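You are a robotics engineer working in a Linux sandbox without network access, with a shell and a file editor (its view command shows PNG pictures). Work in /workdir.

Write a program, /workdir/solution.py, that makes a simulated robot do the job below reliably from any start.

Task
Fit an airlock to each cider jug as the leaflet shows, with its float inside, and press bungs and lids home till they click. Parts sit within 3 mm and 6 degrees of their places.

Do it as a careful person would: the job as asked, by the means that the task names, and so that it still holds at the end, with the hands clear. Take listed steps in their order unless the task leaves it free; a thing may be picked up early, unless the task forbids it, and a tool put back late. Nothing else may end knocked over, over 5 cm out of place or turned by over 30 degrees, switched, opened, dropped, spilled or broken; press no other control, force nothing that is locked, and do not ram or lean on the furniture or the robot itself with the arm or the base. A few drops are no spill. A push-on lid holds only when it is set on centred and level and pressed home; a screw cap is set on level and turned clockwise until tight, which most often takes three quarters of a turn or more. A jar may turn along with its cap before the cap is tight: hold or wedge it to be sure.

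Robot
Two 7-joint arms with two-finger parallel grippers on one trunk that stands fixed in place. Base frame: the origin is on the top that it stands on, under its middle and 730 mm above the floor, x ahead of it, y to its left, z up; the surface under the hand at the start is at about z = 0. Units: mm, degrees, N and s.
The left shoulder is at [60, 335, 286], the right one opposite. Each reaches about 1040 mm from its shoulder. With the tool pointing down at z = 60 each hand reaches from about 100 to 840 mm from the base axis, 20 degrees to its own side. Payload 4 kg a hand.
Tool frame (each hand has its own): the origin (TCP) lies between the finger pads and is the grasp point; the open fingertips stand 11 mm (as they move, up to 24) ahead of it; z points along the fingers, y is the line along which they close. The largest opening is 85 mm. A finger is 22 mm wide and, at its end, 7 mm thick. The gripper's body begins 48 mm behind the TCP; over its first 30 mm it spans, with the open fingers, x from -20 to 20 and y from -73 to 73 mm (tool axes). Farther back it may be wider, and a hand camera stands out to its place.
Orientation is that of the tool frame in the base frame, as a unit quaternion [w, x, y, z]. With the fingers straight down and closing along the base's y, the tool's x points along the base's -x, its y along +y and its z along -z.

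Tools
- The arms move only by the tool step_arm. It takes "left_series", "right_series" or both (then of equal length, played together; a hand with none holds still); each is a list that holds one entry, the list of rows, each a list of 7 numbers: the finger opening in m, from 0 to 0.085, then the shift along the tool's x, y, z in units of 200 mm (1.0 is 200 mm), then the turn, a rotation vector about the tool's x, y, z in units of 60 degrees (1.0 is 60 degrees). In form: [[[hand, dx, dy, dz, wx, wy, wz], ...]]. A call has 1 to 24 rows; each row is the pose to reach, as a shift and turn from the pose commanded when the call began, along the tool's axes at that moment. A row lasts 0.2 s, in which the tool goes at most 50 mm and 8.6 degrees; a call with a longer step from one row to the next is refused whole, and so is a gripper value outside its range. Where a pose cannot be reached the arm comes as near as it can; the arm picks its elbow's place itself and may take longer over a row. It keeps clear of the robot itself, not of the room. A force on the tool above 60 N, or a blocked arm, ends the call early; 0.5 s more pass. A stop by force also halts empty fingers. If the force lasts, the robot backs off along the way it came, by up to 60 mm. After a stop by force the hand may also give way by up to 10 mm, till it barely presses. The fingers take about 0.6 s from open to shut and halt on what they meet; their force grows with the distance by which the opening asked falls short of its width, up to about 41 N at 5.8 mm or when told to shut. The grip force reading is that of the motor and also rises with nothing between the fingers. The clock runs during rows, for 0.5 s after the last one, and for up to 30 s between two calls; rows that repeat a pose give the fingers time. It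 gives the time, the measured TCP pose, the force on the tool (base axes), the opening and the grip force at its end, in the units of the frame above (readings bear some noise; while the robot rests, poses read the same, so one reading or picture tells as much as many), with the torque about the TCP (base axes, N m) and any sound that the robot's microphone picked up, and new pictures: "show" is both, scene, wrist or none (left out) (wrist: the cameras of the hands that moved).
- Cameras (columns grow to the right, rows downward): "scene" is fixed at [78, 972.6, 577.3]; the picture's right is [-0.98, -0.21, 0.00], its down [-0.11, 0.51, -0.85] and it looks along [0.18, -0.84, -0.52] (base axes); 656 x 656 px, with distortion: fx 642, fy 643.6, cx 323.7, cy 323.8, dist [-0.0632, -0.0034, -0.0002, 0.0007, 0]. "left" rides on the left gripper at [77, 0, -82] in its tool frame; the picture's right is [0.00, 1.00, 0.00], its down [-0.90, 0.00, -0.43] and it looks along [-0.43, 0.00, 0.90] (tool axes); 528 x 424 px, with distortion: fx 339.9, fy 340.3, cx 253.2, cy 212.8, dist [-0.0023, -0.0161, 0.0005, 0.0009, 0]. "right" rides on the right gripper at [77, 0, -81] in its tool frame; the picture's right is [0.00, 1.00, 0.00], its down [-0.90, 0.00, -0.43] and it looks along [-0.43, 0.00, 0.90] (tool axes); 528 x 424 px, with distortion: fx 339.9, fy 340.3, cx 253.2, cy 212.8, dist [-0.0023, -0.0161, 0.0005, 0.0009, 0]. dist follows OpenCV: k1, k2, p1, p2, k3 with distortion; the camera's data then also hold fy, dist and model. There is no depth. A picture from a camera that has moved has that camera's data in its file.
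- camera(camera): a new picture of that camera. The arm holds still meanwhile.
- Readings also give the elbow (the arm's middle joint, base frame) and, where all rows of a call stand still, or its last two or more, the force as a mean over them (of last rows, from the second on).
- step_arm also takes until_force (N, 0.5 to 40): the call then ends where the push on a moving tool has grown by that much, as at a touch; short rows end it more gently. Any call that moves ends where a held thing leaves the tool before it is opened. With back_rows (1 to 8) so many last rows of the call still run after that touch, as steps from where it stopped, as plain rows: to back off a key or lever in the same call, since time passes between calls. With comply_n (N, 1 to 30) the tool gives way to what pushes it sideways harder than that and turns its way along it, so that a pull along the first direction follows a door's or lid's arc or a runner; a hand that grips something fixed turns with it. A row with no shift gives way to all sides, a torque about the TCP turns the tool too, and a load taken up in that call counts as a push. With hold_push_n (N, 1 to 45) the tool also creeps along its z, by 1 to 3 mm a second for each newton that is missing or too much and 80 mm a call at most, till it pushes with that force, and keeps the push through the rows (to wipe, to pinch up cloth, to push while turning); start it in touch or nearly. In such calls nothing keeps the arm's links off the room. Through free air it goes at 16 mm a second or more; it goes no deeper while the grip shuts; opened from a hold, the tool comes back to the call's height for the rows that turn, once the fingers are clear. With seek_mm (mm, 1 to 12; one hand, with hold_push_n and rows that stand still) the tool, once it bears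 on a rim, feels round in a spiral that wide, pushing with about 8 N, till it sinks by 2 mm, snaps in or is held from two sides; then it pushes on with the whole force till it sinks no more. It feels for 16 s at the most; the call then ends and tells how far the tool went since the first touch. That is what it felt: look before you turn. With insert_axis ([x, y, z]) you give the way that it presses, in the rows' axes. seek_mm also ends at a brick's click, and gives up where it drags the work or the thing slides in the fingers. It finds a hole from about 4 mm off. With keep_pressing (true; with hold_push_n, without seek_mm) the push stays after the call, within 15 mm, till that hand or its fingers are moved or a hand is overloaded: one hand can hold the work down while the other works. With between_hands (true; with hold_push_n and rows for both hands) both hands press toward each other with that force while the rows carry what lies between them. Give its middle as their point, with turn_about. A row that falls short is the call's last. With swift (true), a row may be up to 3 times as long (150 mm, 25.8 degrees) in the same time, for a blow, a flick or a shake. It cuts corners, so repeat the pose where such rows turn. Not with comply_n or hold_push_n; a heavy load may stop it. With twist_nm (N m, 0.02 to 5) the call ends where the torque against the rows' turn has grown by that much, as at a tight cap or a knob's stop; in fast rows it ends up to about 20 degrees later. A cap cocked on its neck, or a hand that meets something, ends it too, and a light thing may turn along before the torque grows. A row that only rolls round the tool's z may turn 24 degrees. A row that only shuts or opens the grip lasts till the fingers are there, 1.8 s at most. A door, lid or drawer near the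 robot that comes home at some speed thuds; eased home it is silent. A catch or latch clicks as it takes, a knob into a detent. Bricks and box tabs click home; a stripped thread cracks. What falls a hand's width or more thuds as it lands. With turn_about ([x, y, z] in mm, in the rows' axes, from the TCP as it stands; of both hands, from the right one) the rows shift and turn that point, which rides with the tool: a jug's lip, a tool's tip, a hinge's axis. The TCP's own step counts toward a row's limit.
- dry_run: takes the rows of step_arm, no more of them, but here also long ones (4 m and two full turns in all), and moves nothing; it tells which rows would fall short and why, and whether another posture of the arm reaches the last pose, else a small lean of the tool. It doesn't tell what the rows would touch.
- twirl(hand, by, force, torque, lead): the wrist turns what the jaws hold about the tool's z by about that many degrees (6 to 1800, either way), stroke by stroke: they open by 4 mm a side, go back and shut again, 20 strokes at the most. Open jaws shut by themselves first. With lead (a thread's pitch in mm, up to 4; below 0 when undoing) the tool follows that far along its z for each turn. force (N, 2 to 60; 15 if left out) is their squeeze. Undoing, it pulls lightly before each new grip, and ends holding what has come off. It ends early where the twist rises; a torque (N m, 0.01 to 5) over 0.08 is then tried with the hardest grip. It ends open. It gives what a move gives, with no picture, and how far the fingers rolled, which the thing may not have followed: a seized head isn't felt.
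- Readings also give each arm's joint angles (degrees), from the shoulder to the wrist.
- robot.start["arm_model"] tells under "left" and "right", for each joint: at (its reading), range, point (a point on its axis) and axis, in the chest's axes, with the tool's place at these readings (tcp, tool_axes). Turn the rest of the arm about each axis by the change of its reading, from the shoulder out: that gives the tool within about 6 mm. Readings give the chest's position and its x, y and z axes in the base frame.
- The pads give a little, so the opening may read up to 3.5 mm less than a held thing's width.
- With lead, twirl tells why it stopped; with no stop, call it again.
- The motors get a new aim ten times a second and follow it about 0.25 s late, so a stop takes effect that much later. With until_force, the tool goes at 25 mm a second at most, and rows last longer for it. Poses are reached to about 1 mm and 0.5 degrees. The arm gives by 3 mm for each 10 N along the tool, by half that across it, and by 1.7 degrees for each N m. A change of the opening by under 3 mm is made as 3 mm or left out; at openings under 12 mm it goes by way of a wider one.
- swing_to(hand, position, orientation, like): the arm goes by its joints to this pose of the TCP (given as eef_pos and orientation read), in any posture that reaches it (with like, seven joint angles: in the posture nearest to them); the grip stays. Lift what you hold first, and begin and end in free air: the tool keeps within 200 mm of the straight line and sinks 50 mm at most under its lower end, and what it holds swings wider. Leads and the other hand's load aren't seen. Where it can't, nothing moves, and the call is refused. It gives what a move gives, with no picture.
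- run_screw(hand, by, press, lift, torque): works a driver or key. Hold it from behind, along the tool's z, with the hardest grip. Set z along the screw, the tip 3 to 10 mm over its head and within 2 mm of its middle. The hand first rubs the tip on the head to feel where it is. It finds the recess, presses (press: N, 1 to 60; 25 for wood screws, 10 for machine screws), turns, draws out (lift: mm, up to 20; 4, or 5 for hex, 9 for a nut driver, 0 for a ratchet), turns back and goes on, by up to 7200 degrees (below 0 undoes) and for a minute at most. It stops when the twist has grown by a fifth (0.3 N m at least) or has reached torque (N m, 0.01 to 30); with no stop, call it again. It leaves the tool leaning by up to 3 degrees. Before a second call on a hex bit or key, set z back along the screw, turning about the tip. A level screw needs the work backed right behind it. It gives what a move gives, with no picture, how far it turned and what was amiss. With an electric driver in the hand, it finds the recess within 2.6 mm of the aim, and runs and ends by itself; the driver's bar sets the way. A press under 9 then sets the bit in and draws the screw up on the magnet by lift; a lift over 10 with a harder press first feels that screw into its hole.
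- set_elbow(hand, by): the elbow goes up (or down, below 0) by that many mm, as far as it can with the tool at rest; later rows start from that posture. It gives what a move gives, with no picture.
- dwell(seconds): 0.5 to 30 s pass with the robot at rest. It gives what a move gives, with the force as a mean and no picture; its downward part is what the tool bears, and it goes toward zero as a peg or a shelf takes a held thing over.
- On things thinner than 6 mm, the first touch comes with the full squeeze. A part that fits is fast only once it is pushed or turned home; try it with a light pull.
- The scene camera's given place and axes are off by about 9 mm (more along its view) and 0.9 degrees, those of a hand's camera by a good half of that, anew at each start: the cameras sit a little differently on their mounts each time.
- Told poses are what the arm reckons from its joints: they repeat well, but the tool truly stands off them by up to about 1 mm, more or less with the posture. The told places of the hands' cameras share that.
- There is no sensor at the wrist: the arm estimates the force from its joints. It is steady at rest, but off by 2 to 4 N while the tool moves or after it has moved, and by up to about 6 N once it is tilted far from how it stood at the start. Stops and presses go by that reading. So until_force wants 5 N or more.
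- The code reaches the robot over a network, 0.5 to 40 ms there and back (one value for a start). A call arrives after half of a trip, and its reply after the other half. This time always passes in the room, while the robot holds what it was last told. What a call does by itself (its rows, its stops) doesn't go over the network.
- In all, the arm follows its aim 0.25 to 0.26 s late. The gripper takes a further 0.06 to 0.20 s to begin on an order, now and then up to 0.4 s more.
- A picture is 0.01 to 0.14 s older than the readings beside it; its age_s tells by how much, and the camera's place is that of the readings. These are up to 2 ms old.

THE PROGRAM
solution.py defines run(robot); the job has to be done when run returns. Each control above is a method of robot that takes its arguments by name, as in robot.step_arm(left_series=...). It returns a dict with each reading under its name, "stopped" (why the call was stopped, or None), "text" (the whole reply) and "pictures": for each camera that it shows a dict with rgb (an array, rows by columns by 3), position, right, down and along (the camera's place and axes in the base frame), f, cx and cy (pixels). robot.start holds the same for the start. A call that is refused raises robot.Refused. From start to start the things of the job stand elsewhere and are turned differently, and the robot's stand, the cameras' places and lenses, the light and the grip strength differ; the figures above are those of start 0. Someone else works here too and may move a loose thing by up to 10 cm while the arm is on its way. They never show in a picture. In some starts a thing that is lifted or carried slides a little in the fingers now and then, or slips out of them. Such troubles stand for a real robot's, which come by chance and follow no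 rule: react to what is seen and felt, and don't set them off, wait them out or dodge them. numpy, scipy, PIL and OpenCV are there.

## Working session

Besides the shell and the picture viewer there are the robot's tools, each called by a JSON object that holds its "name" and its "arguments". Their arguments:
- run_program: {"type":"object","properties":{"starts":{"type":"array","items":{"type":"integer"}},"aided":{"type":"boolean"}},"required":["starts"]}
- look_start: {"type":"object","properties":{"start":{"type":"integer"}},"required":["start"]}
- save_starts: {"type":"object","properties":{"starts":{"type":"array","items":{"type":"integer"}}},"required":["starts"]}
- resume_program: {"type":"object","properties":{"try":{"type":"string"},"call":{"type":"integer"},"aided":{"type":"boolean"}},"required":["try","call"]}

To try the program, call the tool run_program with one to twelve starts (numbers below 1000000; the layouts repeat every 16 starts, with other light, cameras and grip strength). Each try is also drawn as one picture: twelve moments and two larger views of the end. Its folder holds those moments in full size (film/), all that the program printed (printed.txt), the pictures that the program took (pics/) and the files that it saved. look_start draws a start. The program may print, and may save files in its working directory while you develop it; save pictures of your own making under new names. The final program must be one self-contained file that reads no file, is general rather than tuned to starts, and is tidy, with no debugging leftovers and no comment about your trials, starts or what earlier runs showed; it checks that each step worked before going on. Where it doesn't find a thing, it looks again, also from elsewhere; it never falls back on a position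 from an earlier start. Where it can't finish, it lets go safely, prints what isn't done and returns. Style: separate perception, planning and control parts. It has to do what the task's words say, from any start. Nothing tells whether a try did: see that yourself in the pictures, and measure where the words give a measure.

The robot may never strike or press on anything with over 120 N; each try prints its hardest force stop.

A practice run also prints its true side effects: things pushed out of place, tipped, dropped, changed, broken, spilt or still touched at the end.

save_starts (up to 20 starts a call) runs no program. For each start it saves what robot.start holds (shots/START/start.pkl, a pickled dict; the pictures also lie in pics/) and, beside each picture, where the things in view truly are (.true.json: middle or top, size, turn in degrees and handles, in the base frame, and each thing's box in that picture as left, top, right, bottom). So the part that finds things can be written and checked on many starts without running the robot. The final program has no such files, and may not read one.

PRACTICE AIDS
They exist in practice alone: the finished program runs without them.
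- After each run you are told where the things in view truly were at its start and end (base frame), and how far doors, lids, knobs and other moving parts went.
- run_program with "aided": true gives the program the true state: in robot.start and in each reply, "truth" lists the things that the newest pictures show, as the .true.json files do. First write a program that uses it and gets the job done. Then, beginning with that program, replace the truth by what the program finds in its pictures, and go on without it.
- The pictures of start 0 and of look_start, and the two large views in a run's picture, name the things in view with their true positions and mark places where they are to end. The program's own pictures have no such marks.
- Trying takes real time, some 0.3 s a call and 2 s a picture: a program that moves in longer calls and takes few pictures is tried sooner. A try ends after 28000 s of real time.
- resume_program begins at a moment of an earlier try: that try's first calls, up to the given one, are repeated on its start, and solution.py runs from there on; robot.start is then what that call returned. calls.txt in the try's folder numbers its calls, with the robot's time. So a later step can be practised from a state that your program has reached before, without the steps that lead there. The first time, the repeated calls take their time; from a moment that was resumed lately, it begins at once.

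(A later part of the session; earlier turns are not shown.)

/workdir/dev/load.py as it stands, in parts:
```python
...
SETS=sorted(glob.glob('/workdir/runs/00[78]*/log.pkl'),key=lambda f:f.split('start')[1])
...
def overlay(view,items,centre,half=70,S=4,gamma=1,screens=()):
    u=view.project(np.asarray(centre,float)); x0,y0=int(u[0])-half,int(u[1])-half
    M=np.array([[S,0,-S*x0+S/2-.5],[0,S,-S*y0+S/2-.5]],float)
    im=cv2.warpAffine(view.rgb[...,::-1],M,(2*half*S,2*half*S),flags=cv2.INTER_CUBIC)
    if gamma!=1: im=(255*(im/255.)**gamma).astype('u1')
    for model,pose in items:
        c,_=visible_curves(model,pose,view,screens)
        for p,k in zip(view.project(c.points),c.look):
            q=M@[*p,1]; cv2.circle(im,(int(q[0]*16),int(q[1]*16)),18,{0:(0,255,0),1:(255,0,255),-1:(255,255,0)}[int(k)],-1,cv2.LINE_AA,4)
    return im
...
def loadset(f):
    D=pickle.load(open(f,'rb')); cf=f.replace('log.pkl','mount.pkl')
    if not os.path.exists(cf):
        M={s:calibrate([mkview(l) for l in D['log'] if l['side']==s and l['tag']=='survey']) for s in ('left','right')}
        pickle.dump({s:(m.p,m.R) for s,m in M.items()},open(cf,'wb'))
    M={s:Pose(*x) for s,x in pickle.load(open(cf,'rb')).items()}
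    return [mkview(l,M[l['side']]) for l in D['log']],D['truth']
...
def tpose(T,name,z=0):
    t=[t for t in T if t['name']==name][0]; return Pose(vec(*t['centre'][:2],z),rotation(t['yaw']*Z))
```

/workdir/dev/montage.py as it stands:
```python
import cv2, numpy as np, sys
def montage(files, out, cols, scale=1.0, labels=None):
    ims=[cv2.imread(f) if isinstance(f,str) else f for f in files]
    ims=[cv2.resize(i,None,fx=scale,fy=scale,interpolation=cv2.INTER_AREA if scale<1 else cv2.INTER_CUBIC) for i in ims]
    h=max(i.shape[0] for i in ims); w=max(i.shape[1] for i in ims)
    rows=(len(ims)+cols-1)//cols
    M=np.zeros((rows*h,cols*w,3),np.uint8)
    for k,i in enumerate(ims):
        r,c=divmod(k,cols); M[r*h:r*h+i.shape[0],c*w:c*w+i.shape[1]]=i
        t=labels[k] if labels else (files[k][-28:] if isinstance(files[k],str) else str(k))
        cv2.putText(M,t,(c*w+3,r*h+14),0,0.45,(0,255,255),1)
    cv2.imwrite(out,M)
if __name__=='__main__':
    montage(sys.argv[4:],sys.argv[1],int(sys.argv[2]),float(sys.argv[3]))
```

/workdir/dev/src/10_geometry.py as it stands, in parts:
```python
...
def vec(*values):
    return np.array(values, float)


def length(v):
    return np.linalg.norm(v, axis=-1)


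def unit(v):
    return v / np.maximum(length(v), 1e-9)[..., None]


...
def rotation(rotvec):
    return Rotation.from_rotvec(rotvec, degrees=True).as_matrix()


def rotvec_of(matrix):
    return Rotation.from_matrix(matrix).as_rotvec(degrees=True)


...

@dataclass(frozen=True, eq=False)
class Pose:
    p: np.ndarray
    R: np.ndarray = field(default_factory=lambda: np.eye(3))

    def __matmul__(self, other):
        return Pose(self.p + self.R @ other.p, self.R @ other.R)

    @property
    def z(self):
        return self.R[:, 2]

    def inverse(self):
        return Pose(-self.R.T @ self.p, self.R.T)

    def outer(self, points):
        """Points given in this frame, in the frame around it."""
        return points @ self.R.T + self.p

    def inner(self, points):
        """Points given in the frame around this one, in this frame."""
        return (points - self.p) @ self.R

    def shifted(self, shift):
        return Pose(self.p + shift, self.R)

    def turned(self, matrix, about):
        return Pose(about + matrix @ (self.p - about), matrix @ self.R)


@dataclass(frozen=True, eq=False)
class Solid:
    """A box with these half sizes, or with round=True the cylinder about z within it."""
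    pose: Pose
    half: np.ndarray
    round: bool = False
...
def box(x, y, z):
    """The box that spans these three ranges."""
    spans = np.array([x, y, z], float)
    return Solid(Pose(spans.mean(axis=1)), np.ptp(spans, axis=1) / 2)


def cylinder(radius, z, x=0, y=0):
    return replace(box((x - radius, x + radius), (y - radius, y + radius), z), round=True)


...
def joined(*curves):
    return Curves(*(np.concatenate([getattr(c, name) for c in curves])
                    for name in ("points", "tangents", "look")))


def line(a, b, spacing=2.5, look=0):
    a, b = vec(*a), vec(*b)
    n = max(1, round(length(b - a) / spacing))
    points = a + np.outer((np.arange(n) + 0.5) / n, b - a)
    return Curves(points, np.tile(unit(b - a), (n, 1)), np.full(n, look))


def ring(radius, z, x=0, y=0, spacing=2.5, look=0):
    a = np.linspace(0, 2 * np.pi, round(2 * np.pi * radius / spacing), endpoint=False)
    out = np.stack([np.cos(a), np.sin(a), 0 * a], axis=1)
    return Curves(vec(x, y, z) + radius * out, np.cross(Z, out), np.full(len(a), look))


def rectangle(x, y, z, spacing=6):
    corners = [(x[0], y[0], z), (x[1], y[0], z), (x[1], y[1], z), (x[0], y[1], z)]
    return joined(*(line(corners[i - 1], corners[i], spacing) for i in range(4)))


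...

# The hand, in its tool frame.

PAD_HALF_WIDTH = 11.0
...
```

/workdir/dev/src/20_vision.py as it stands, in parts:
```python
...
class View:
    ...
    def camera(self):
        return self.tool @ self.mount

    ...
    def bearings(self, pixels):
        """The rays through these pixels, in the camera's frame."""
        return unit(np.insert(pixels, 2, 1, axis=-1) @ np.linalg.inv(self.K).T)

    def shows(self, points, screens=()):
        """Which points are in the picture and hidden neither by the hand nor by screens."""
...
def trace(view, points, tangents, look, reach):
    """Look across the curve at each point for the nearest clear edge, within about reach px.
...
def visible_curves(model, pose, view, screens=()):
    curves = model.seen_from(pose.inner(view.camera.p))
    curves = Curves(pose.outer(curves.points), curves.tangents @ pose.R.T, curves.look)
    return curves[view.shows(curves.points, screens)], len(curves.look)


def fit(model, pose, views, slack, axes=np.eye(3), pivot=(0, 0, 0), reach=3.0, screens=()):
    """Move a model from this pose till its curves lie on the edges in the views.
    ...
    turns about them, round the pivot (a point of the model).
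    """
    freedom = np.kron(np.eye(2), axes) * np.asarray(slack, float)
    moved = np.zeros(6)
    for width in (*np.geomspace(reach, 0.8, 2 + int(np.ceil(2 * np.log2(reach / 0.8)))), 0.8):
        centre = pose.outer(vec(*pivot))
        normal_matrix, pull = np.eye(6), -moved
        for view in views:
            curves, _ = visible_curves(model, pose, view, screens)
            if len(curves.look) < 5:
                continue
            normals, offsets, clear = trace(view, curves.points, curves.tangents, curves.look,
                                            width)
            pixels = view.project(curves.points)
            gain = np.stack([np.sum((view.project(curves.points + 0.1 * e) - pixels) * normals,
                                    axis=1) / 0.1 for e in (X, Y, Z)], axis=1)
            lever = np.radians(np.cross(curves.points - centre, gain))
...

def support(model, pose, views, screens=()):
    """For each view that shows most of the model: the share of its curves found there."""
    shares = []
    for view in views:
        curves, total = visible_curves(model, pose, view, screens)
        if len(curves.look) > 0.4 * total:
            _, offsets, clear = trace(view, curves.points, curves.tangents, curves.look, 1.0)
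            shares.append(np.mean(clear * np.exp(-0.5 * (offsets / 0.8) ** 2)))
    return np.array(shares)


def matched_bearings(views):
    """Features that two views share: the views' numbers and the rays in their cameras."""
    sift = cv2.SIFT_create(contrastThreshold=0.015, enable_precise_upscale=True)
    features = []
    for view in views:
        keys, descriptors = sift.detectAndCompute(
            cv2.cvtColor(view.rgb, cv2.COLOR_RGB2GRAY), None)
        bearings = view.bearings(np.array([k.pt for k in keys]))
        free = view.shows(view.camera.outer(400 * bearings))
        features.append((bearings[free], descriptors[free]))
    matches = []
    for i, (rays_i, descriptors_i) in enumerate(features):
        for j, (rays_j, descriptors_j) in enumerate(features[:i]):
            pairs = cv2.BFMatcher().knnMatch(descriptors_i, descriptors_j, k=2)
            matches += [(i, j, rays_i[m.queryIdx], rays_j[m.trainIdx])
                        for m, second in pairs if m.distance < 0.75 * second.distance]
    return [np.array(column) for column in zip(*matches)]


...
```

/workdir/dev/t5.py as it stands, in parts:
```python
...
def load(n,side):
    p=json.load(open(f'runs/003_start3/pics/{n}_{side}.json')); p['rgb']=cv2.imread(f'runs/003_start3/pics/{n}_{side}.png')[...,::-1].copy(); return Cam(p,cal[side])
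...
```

```bash
cd /workdir; python - <<'E'
s=open('dev/src/10_geometry.py').read()
s=s.replace('''# The hand, in its tool frame.
''','''

@dataclass(frozen=True, eq=False)
class Prop:
    """A thing that stands on the table: the curves that it shows and the room it takes."""
    name: str
    curves: Curves
    solids: tuple

    def seen_from(self, eye):
        return self.curves


JUGS = (-100, 0, 100)       # along the carrier
PLANK_Z, NECK_Z = 124.5, 152.0
BOARD_Z, RACK_Z, RACKED_BODY_Z, BENCH_Z = 9.0, 45.0, 13.0, 110.0
LEAFLET_FACE = Pose(vec(0, -99, 0), rotation(60 * X))

CARRIER = Prop("carrier", joined(rectangle((-162, 162), (-30, 30), PLANK_Z),
                                 *(ring(24.25, PLANK_Z, x, spacing=4) for x in JUGS)),
               (box((-162, 162), (-52, 52), (0, 118)), box((-162, 162), (-30, 30), (0, PLANK_Z)),
                *(cylinder(21, (0, NECK_Z), x) for x in JUGS)))
BOARD = Prop("board", rectangle((-85, 85), (-105, 105), BOARD_Z),
             (box((-85, 85), (-105, 105), (0, BOARD_Z)),))
RACK = Prop("rack", joined(rectangle((-75, 75), (-3, 88), RACK_Z), BOARD.curves,
                           *(ring(5.5, RACK_Z, *hole) for hole in ((-50, 65), (0, 20), (50, 65)))),
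            (*BOARD.solids, box((-75, 75), (-3, 88), (0, RACK_Z))))
BENCH = Prop("bench", joined(line((0, 0, BENCH_Z), (200, 0, BENCH_Z), 5),
                             line((0, 0, BENCH_Z), (0, 250, BENCH_Z), 5)),
             (box((0, 800), (0, 800), (0, BENCH_Z)), box((30, 800), (150, 800), (0, 240))))
LEAFLET = Prop("leaflet", rectangle((-210, 210), (4, 304), 0),
               (box((-210, 210), (0, 306), (-6, 0)), box((-210, 210), (40, 306), (-30, 0))))

# The hand, in its tool frame.
''')
s=s.replace(")\n\n\n\n@dataclass",")\n\n\n@dataclass")
open('dev/src/10_geometry.py','w').write(s)
s=open('dev/src/20_vision.py').read()
i=s.index('def support('); j=s.index('def matched_bearings')
s=s[:i]+'''def support(model, pose, views, screens=()):
    """The share of the model's visible curves that the views show where they should be."""
    found = [np.zeros(15)]
    for view in views:
        curves = visible_curves(model, pose, view, screens)
        if len(curves.look) >= 5:
            _, offsets, clear = trace(view, curves.points, curves.tangents, curves.look, 1.0)
            found.append(clear * np.exp(-0.5 * (offsets / 0.8) ** 2))
    return float(np.concatenate(found).mean())


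'''+s[j:]
s=s.replace("return curves[view.shows(curves.points, screens)], len(curves.look)","return curves[view.shows(curves.points, screens)]").replace("curves, _ = visible_curves","curves = visible_curves")
s+='''def textured_points(views):
    """The places of the features that two views share."""
    first, second, a, b = matched_bearings(views)
    eyes = np.array([v.camera.p for v in views])
    turns = np.array([v.camera.R for v in views])
    a, b = np.einsum("nij,nj->ni", turns[first], a), np.einsum("nij,nj->ni", turns[second], b)
    normal, base = np.cross(a, b), eyes[second] - eyes[first]
    depth = np.sum(np.cross(base, b) * normal, axis=1) / np.maximum(length(normal) ** 2, 1e-9)
    meet = (length(normal) > 0.15) & (np.abs(np.sum(base * unit(normal), axis=1)) < 2)
    return (eyes[first] + a * depth[:, None])[meet & (depth > 50)]


class Plan:
    """Views laid onto parallel planes and averaged: only what lies in a plane stays sharp."""

    STEP = 1.5

    def __init__(self, views, x, y, frame=Pose(np.zeros(3))):
        self.views, self.frame = views, frame @ Pose(vec(x[0], y[0], 0))
        self.size = int((x[1] - x[0]) / self.STEP), int((y[1] - y[0]) / self.STEP)
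        self.masks = [self.usable(view) for view in views]
        self.layers = {}

    def usable(self, view):
        """Where a view sees the planes steeply enough, and not its own fingers."""
        columns, rows = np.meshgrid(*(np.arange(1.5, n, 4) for n in view.size))
        rays = view.bearings(np.stack([columns, rows], axis=-1)) @ view.camera.R.T
        good = view.shows(view.camera.p + 400 * rays) & (rays @ self.frame.z < -0.55)
        return cv2.resize(cv2.erode(good.astype(np.float32), np.ones((3, 3))), view.size)

    def average(self, z, image_of, measure=lambda image: image):
        total, weight = 0, np.full(self.size[::-1], 0.5, np.float32)
        for view, mask in zip(self.views, self.masks):
            plane = view.camera.inverse() @ self.frame @ Pose(z * Z)
            warp = view.K @ np.column_stack([plane.R[:, :2] * self.STEP, plane.p])
            flags = cv2.INTER_LINEAR | cv2.WARP_INVERSE_MAP
            seen = cv2.warpPerspective(mask, warp, self.size, flags=flags)
            seen *= (warp[2, 0] * np.arange(self.size[0]) + warp[2, 2]
                     + warp[2, 1] * np.arange(self.size[1])[:, None]) > 0
            left, top, width, height = cv2.boundingRect((seen > 0).astype(np.uint8))
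            if min(width, height) > 8:
                area = np.s_[top:top + height, left:left + width]
                warp = warp @ np.array([[1, 0, left], [0, 1, top], [0, 0, 1]])
                value = measure(cv2.warpPerspective(image_of(view), warp, (width, height),
                                                    flags=flags))
                total = total + np.zeros(self.size[::-1], value.dtype) * 0 if np.isscalar(total) else total
                total[area] += value * seen[area]
                weight += seen
        return total / weight

    @staticmethod
    def edge_directions(lab):
        """Edges as complex numbers: twice their direction, and up to 1 by their clearness."""
        gradient = (cv2.Sobel(lab, -1, 1, 0, scale=1 / 8)
                    + 1j * cv2.Sobel(lab, -1, 0, 1, scale=1 / 8))
        squares = gradient ** 2
        doubled = squares[..., 0] + squares[..., 1] + squares[..., 2]
        return doubled / (np.abs(doubled) + 2.0)

    def layer(self, z):
        if z not in self.layers:
            self.layers[z] = self.average(z, lambda view: view.lab, self.edge_directions)
        return self.layers[z]

    def peaks(self, scores, count, apart, shrink=1):
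        """The best separate places of a score map: (score, row, column, position)."""
        size = max(3, int(apart / self.STEP / shrink))
        rows, columns = np.nonzero((scores == maximum_filter(scores, size)) & (scores > 0))
        best = np.argsort(-scores[rows, columns])[:count]
        return [(r, c, (vec(c, r, 0) * shrink + (shrink - 1) / 2 * vec(1, 1, 0)) * self.STEP)
                for r, c in zip(rows[best], columns[best])]

    def search(self, curves, z, yaws, count, shrink=1):
        """The poses in the plane at height z at which flat curves match the edges best."""
        step = self.STEP * shrink
        layer = [cv2.resize(part, None, fx=1 / shrink, fy=1 / shrink, interpolation=cv2.INTER_AREA)
                 for part in (self.layer(z).real.copy(), self.layer(z).imag.copy())]
        half = int(length(curves.points[:, :2]).max() / step) + 2
        scores = []
        for yaw in yaws:
            points, tangents = (v @ rotation(yaw * Z).T for v in (curves.points, curves.tangents))
            kernel = np.zeros((2 * half + 1,) * 2, np.complex64)
            cells = np.round(points[:, 1::-1].T / step).astype(int) + half
            np.add.at(kernel, tuple(cells), -(tangents[:, 0] + 1j * tangents[:, 1]) ** 2)
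            scores.append(sum(cv2.filter2D(part, -1, weights / len(points),
                                           borderType=cv2.BORDER_CONSTANT)
                              for part, weights in zip(layer, (kernel.real, kernel.imag))))
        best = np.argmax(scores, axis=0)
        self.last = np.max(scores, axis=0)
        return [self.frame @ Pose(place, rotation(yaws[best[r, c]] * Z))
                for r, c, place in self.peaks(np.max(scores, axis=0), count, 20, shrink)]


'''
s=s.replace('''        total, weight = 0, np.full(self.size[::-1], 0.5, np.float32)''','''        total = np.zeros(self.size[::-1], np.complex64)
        weight = np.full(self.size[::-1], 0.5, np.float32)''').replace('''                total = total + np.zeros(self.size[::-1], value.dtype) * 0 if np.isscalar(total) else total
''','').replace("(score, row, column, position)","(row, column, position)")
open('dev/src/20_vision.py','w').write(s)
E
sed -i 's/c,_=visible_curves/c=visible_curves/' dev/load.py
cat > dev/t16.py <<'E'
exec(open('/workdir/dev/load.py').read())
def best(model,poses,V,slack=(4,4,2,.1,.1,2),reach=5,**k):
    r=[fit(model,p,V,slack,reach=reach,**k) for p in poses]; s=[support(model,p,V) for p in r]; o=np.argsort(s)[::-1]
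    return r[o[0]],np.array(s)
def err(p,T,name,mod=360):
    t=tpose(T,name); a=(rotvec_of(t.R.T@p.R)[2]+mod/2)%mod-mod/2; return np.r_[p.p-t.p,a]
for f in SETS:
    V,T=loadset(f); V=[v for v in V if v.tag=='survey']; t0=time.time()
    P=Plan(V,(20,760),(-740,900))
    c,s=best(CARRIER,P.search(CARRIER.curves,PLANK_Z,np.arange(0,180,2.),3,3),V); print(f[-12:-8],'carrier',err(c,T,'cider carrier',180),s,'%.1f'%(time.time()-t0))
    c,s=best(RACK,P.search(RACK.curves[RACK.curves.points[:,2]==RACK_Z],RACK_Z,np.arange(0,360,4.),4,2),V); print('   rack',err(c,T,'airlock board'),s,'%.1f'%(time.time()-t0))
    cs=[p for p in P.search(BOARD.curves,BOARD_Z,np.arange(0,180,3.),8,3) if length(p.p-c.p)>150][:3]
    c,s=best(BOARD,cs,V); print('   board',err(c,T,'bung board',180),s,'%.1f'%(time.time()-t0))
    cs=P.search(BENCH.curves,BENCH_Z,np.arange(-10,11,2.),4,2)
    c,s=best(BENCH,cs,V); print('   bench',c.p,rotvec_of(c.R),s,'%.1f'%(time.time()-t0))
E
time python dev/t16.py
```

```text
rt16 carrier [ 0.98  0.54 -1.58  0.04] [0.67 0.44 0.47] 1.0
   rack [ 0.52  0.83 -2.23  0.05] [0.63 0.38 0.19 0.27] 2.4
   board [-0.01  0.29 -1.24 -0.02] [0.7  0.42 0.43] 3.0
   bench [450.21 551.81  -1.12] [-0.01 -0.01 -0.04] [0.61 0.33 0.36 0.41] 3.4
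rt17 carrier [-0.07 -0.9  -0.14 -0.09] [0.73 0.49 0.52] 1.0
   rack [-0.4  -0.69 -0.63 -0.03] [0.68 0.4  0.23 0.27] 2.3
   board [-1.07 -0.69 -0.93  0.01] [0.81 0.47 0.42] 2.9
   bench [497.1  599.32  -0.29] [ 0.   -0.   -0.06] [0.63 0.49 0.53 0.57] 3.2
rt18 carrier [ 0.23 -0.57 -0.5  -0.5 ] [0.75 0.52 0.55] 1.0
   rack [ 0.71 -0.21 -0.89 -0.51] [0.57 0.31 0.23 0.22] 2.3
   board [-0.67  0.54 -0.61  0.45] [0.76 0.42 0.44] 2.9
   bench [498.41 599.85   3.  ] [ 0.01 -0.01  0.12] [0.67 0.54 0.45 0.42] 3.2
rt19 carrier [-0.56 -0.66 -0.79 -0.31] [0.69 0.48 0.46] 1.0
   rack [-0.01 -0.11 -0.93 -0.04] [0.59 0.32 0.24 0.18] 2.3
   board [-0.11  0.09 -0.82 -0.02] [0.71 0.32 0.31] 3.0
   bench [497.22 599.9    2.52] [ 0.01 -0.    0.09] [0.63 0.46 0.56 0.38] 3.3
rt20 carrier [-0.49 -0.23 -0.72 -0.15] [0.75 0.49 0.49] 1.0
   rack [-0.39 -0.1  -1.48 -0.19] [0.6  0.35 0.2  0.2 ] 2.3
   board [-1.13 -0.2  -0.15  0.02] [0.71 0.47 0.41] 2.9
   bench [450.18 551.42  -0.4 ] [-0.02 -0.02  0.08] [0.77 0.46 0.38 0.43] 3.3
rt21 carrier [-0.15  0.14 -0.24 -0.22] [0.79 0.53 0.53] 1.0
   rack [ 0.01  0.29 -0.38 -0.24] [0.62 0.35 0.27 0.21] 2.3
   board [-0.01  1.11 -0.66 -0.16] [0.72 0.44 0.44] 2.9
   bench [400.75 600.51  -0.05] [-0.05 -0.04  0.  ] [0.71 0.56 0.62 0.51] 3.2
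rt22 carrier [-0.47 -0.55 -0.66  0.15] [0.71 0.5  0.46] 1.0
   rack [-0.49 -0.78 -1.28 -0.11] [0.56 0.32 0.22 0.25] 2.3
   board [-2.07 -0.55 -0.75 -0.15] [0.68 0.44 0.39] 2.9
   bench [497.86 598.93  -1.66] [ 0.    0.   -0.05] [0.63 0.55 0.55 0.45] 3.3
rt23 carrier [ 0.34 -0.16 -0.68  0.29] [0.78 0.47 0.5 ] 1.0
   rack [ 0.5  -0.43 -1.03  0.19] [0.66 0.36 0.26 0.22] 2.3
   board [-0.04 -0.12 -0.99  0.01] [0.77 0.41 0.36] 2.9
   bench [450.39 250.91  -0.65] [-0.01  0.02 -0.01] [0.74 0.48 0.43 0.45] 3.2
rt25 carrier [ 0.15  0.04 -0.28  0.54] [0.72 0.51 0.45] 1.0
   rack [-0.71  0.24 -0.73 -0.24] [0.66 0.36 0.28 0.2 ] 2.3
   board [ 0.36  0.4  -1.61  0.05] [0.67 0.44 0.41] 2.9
   bench [497.43 551.13   1.35] [0.01 0.01 0.08] [0.66 0.47 0.31 0.41] 3.3
rt28 carrier [-0.08  0.51 -0.7   0.14] [0.73 0.44 0.52] 1.0
   rack [ 0.56  0.67 -0.72 -0.21] [0.52 0.28 0.2  0.21] 2.4
   board [ 0.12  0.57 -1.56  0.06] [0.73 0.41 0.33] 3.0
   bench [450.42 250.72  -0.99] [ 0.    0.01 -0.01] [0.64 0.48 0.38 0.39] 3.4
rt29 carrier [ 0.58  0.33 -0.84  0.42] [0.7  0.47 0.46] 1.0
   rack [ 0.54 -0.13 -0.72 -0.09] [0.49 0.2  0.31 0.16] 2.5
   board [-0.35 -0.21 -1.08 -0.06] [0.66 0.43 0.36] 3.2
   bench [400.71 599.8   -0.51] [-0.02 -0.02 -0.02] [0.66 0.61 0.39 0.51] 3.6
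rt30 carrier [ 0.53 -0.93 -1.35 -0.43] [0.73 0.49 0.48] 1.1
   rack [ 0.64 -0.41 -1.47 -0.5 ] [0.51 0.32 0.15 0.19] 2.5
   board [-0.27 -0.94 -1.72  0.  ] [0.77 0.43 0.39] 3.1
   bench [498.2  598.64   1.23] [0.01 0.   0.27] [0.55 0.48 0.43 0.41] 3.5
rt31 carrier [-0.2  -0.16  0.04  0.04] [0.74 0.51 0.51] 1.1
   rack [ 0.78 -0.59 -0.2  -0.09] [0.56 0.32 0.17 0.17] 2.6
   board [ 0.02  0.53 -0.89  0.04] [0.69 0.41 0.38] 3.2
   bench [450.53 599.3   -0.05] [ 0.   -0.   -0.04] [0.68 0.45 0.49 0.39] 3.6
real	0m47.024s
user	0m49.489s
sys	0m1.454s
```

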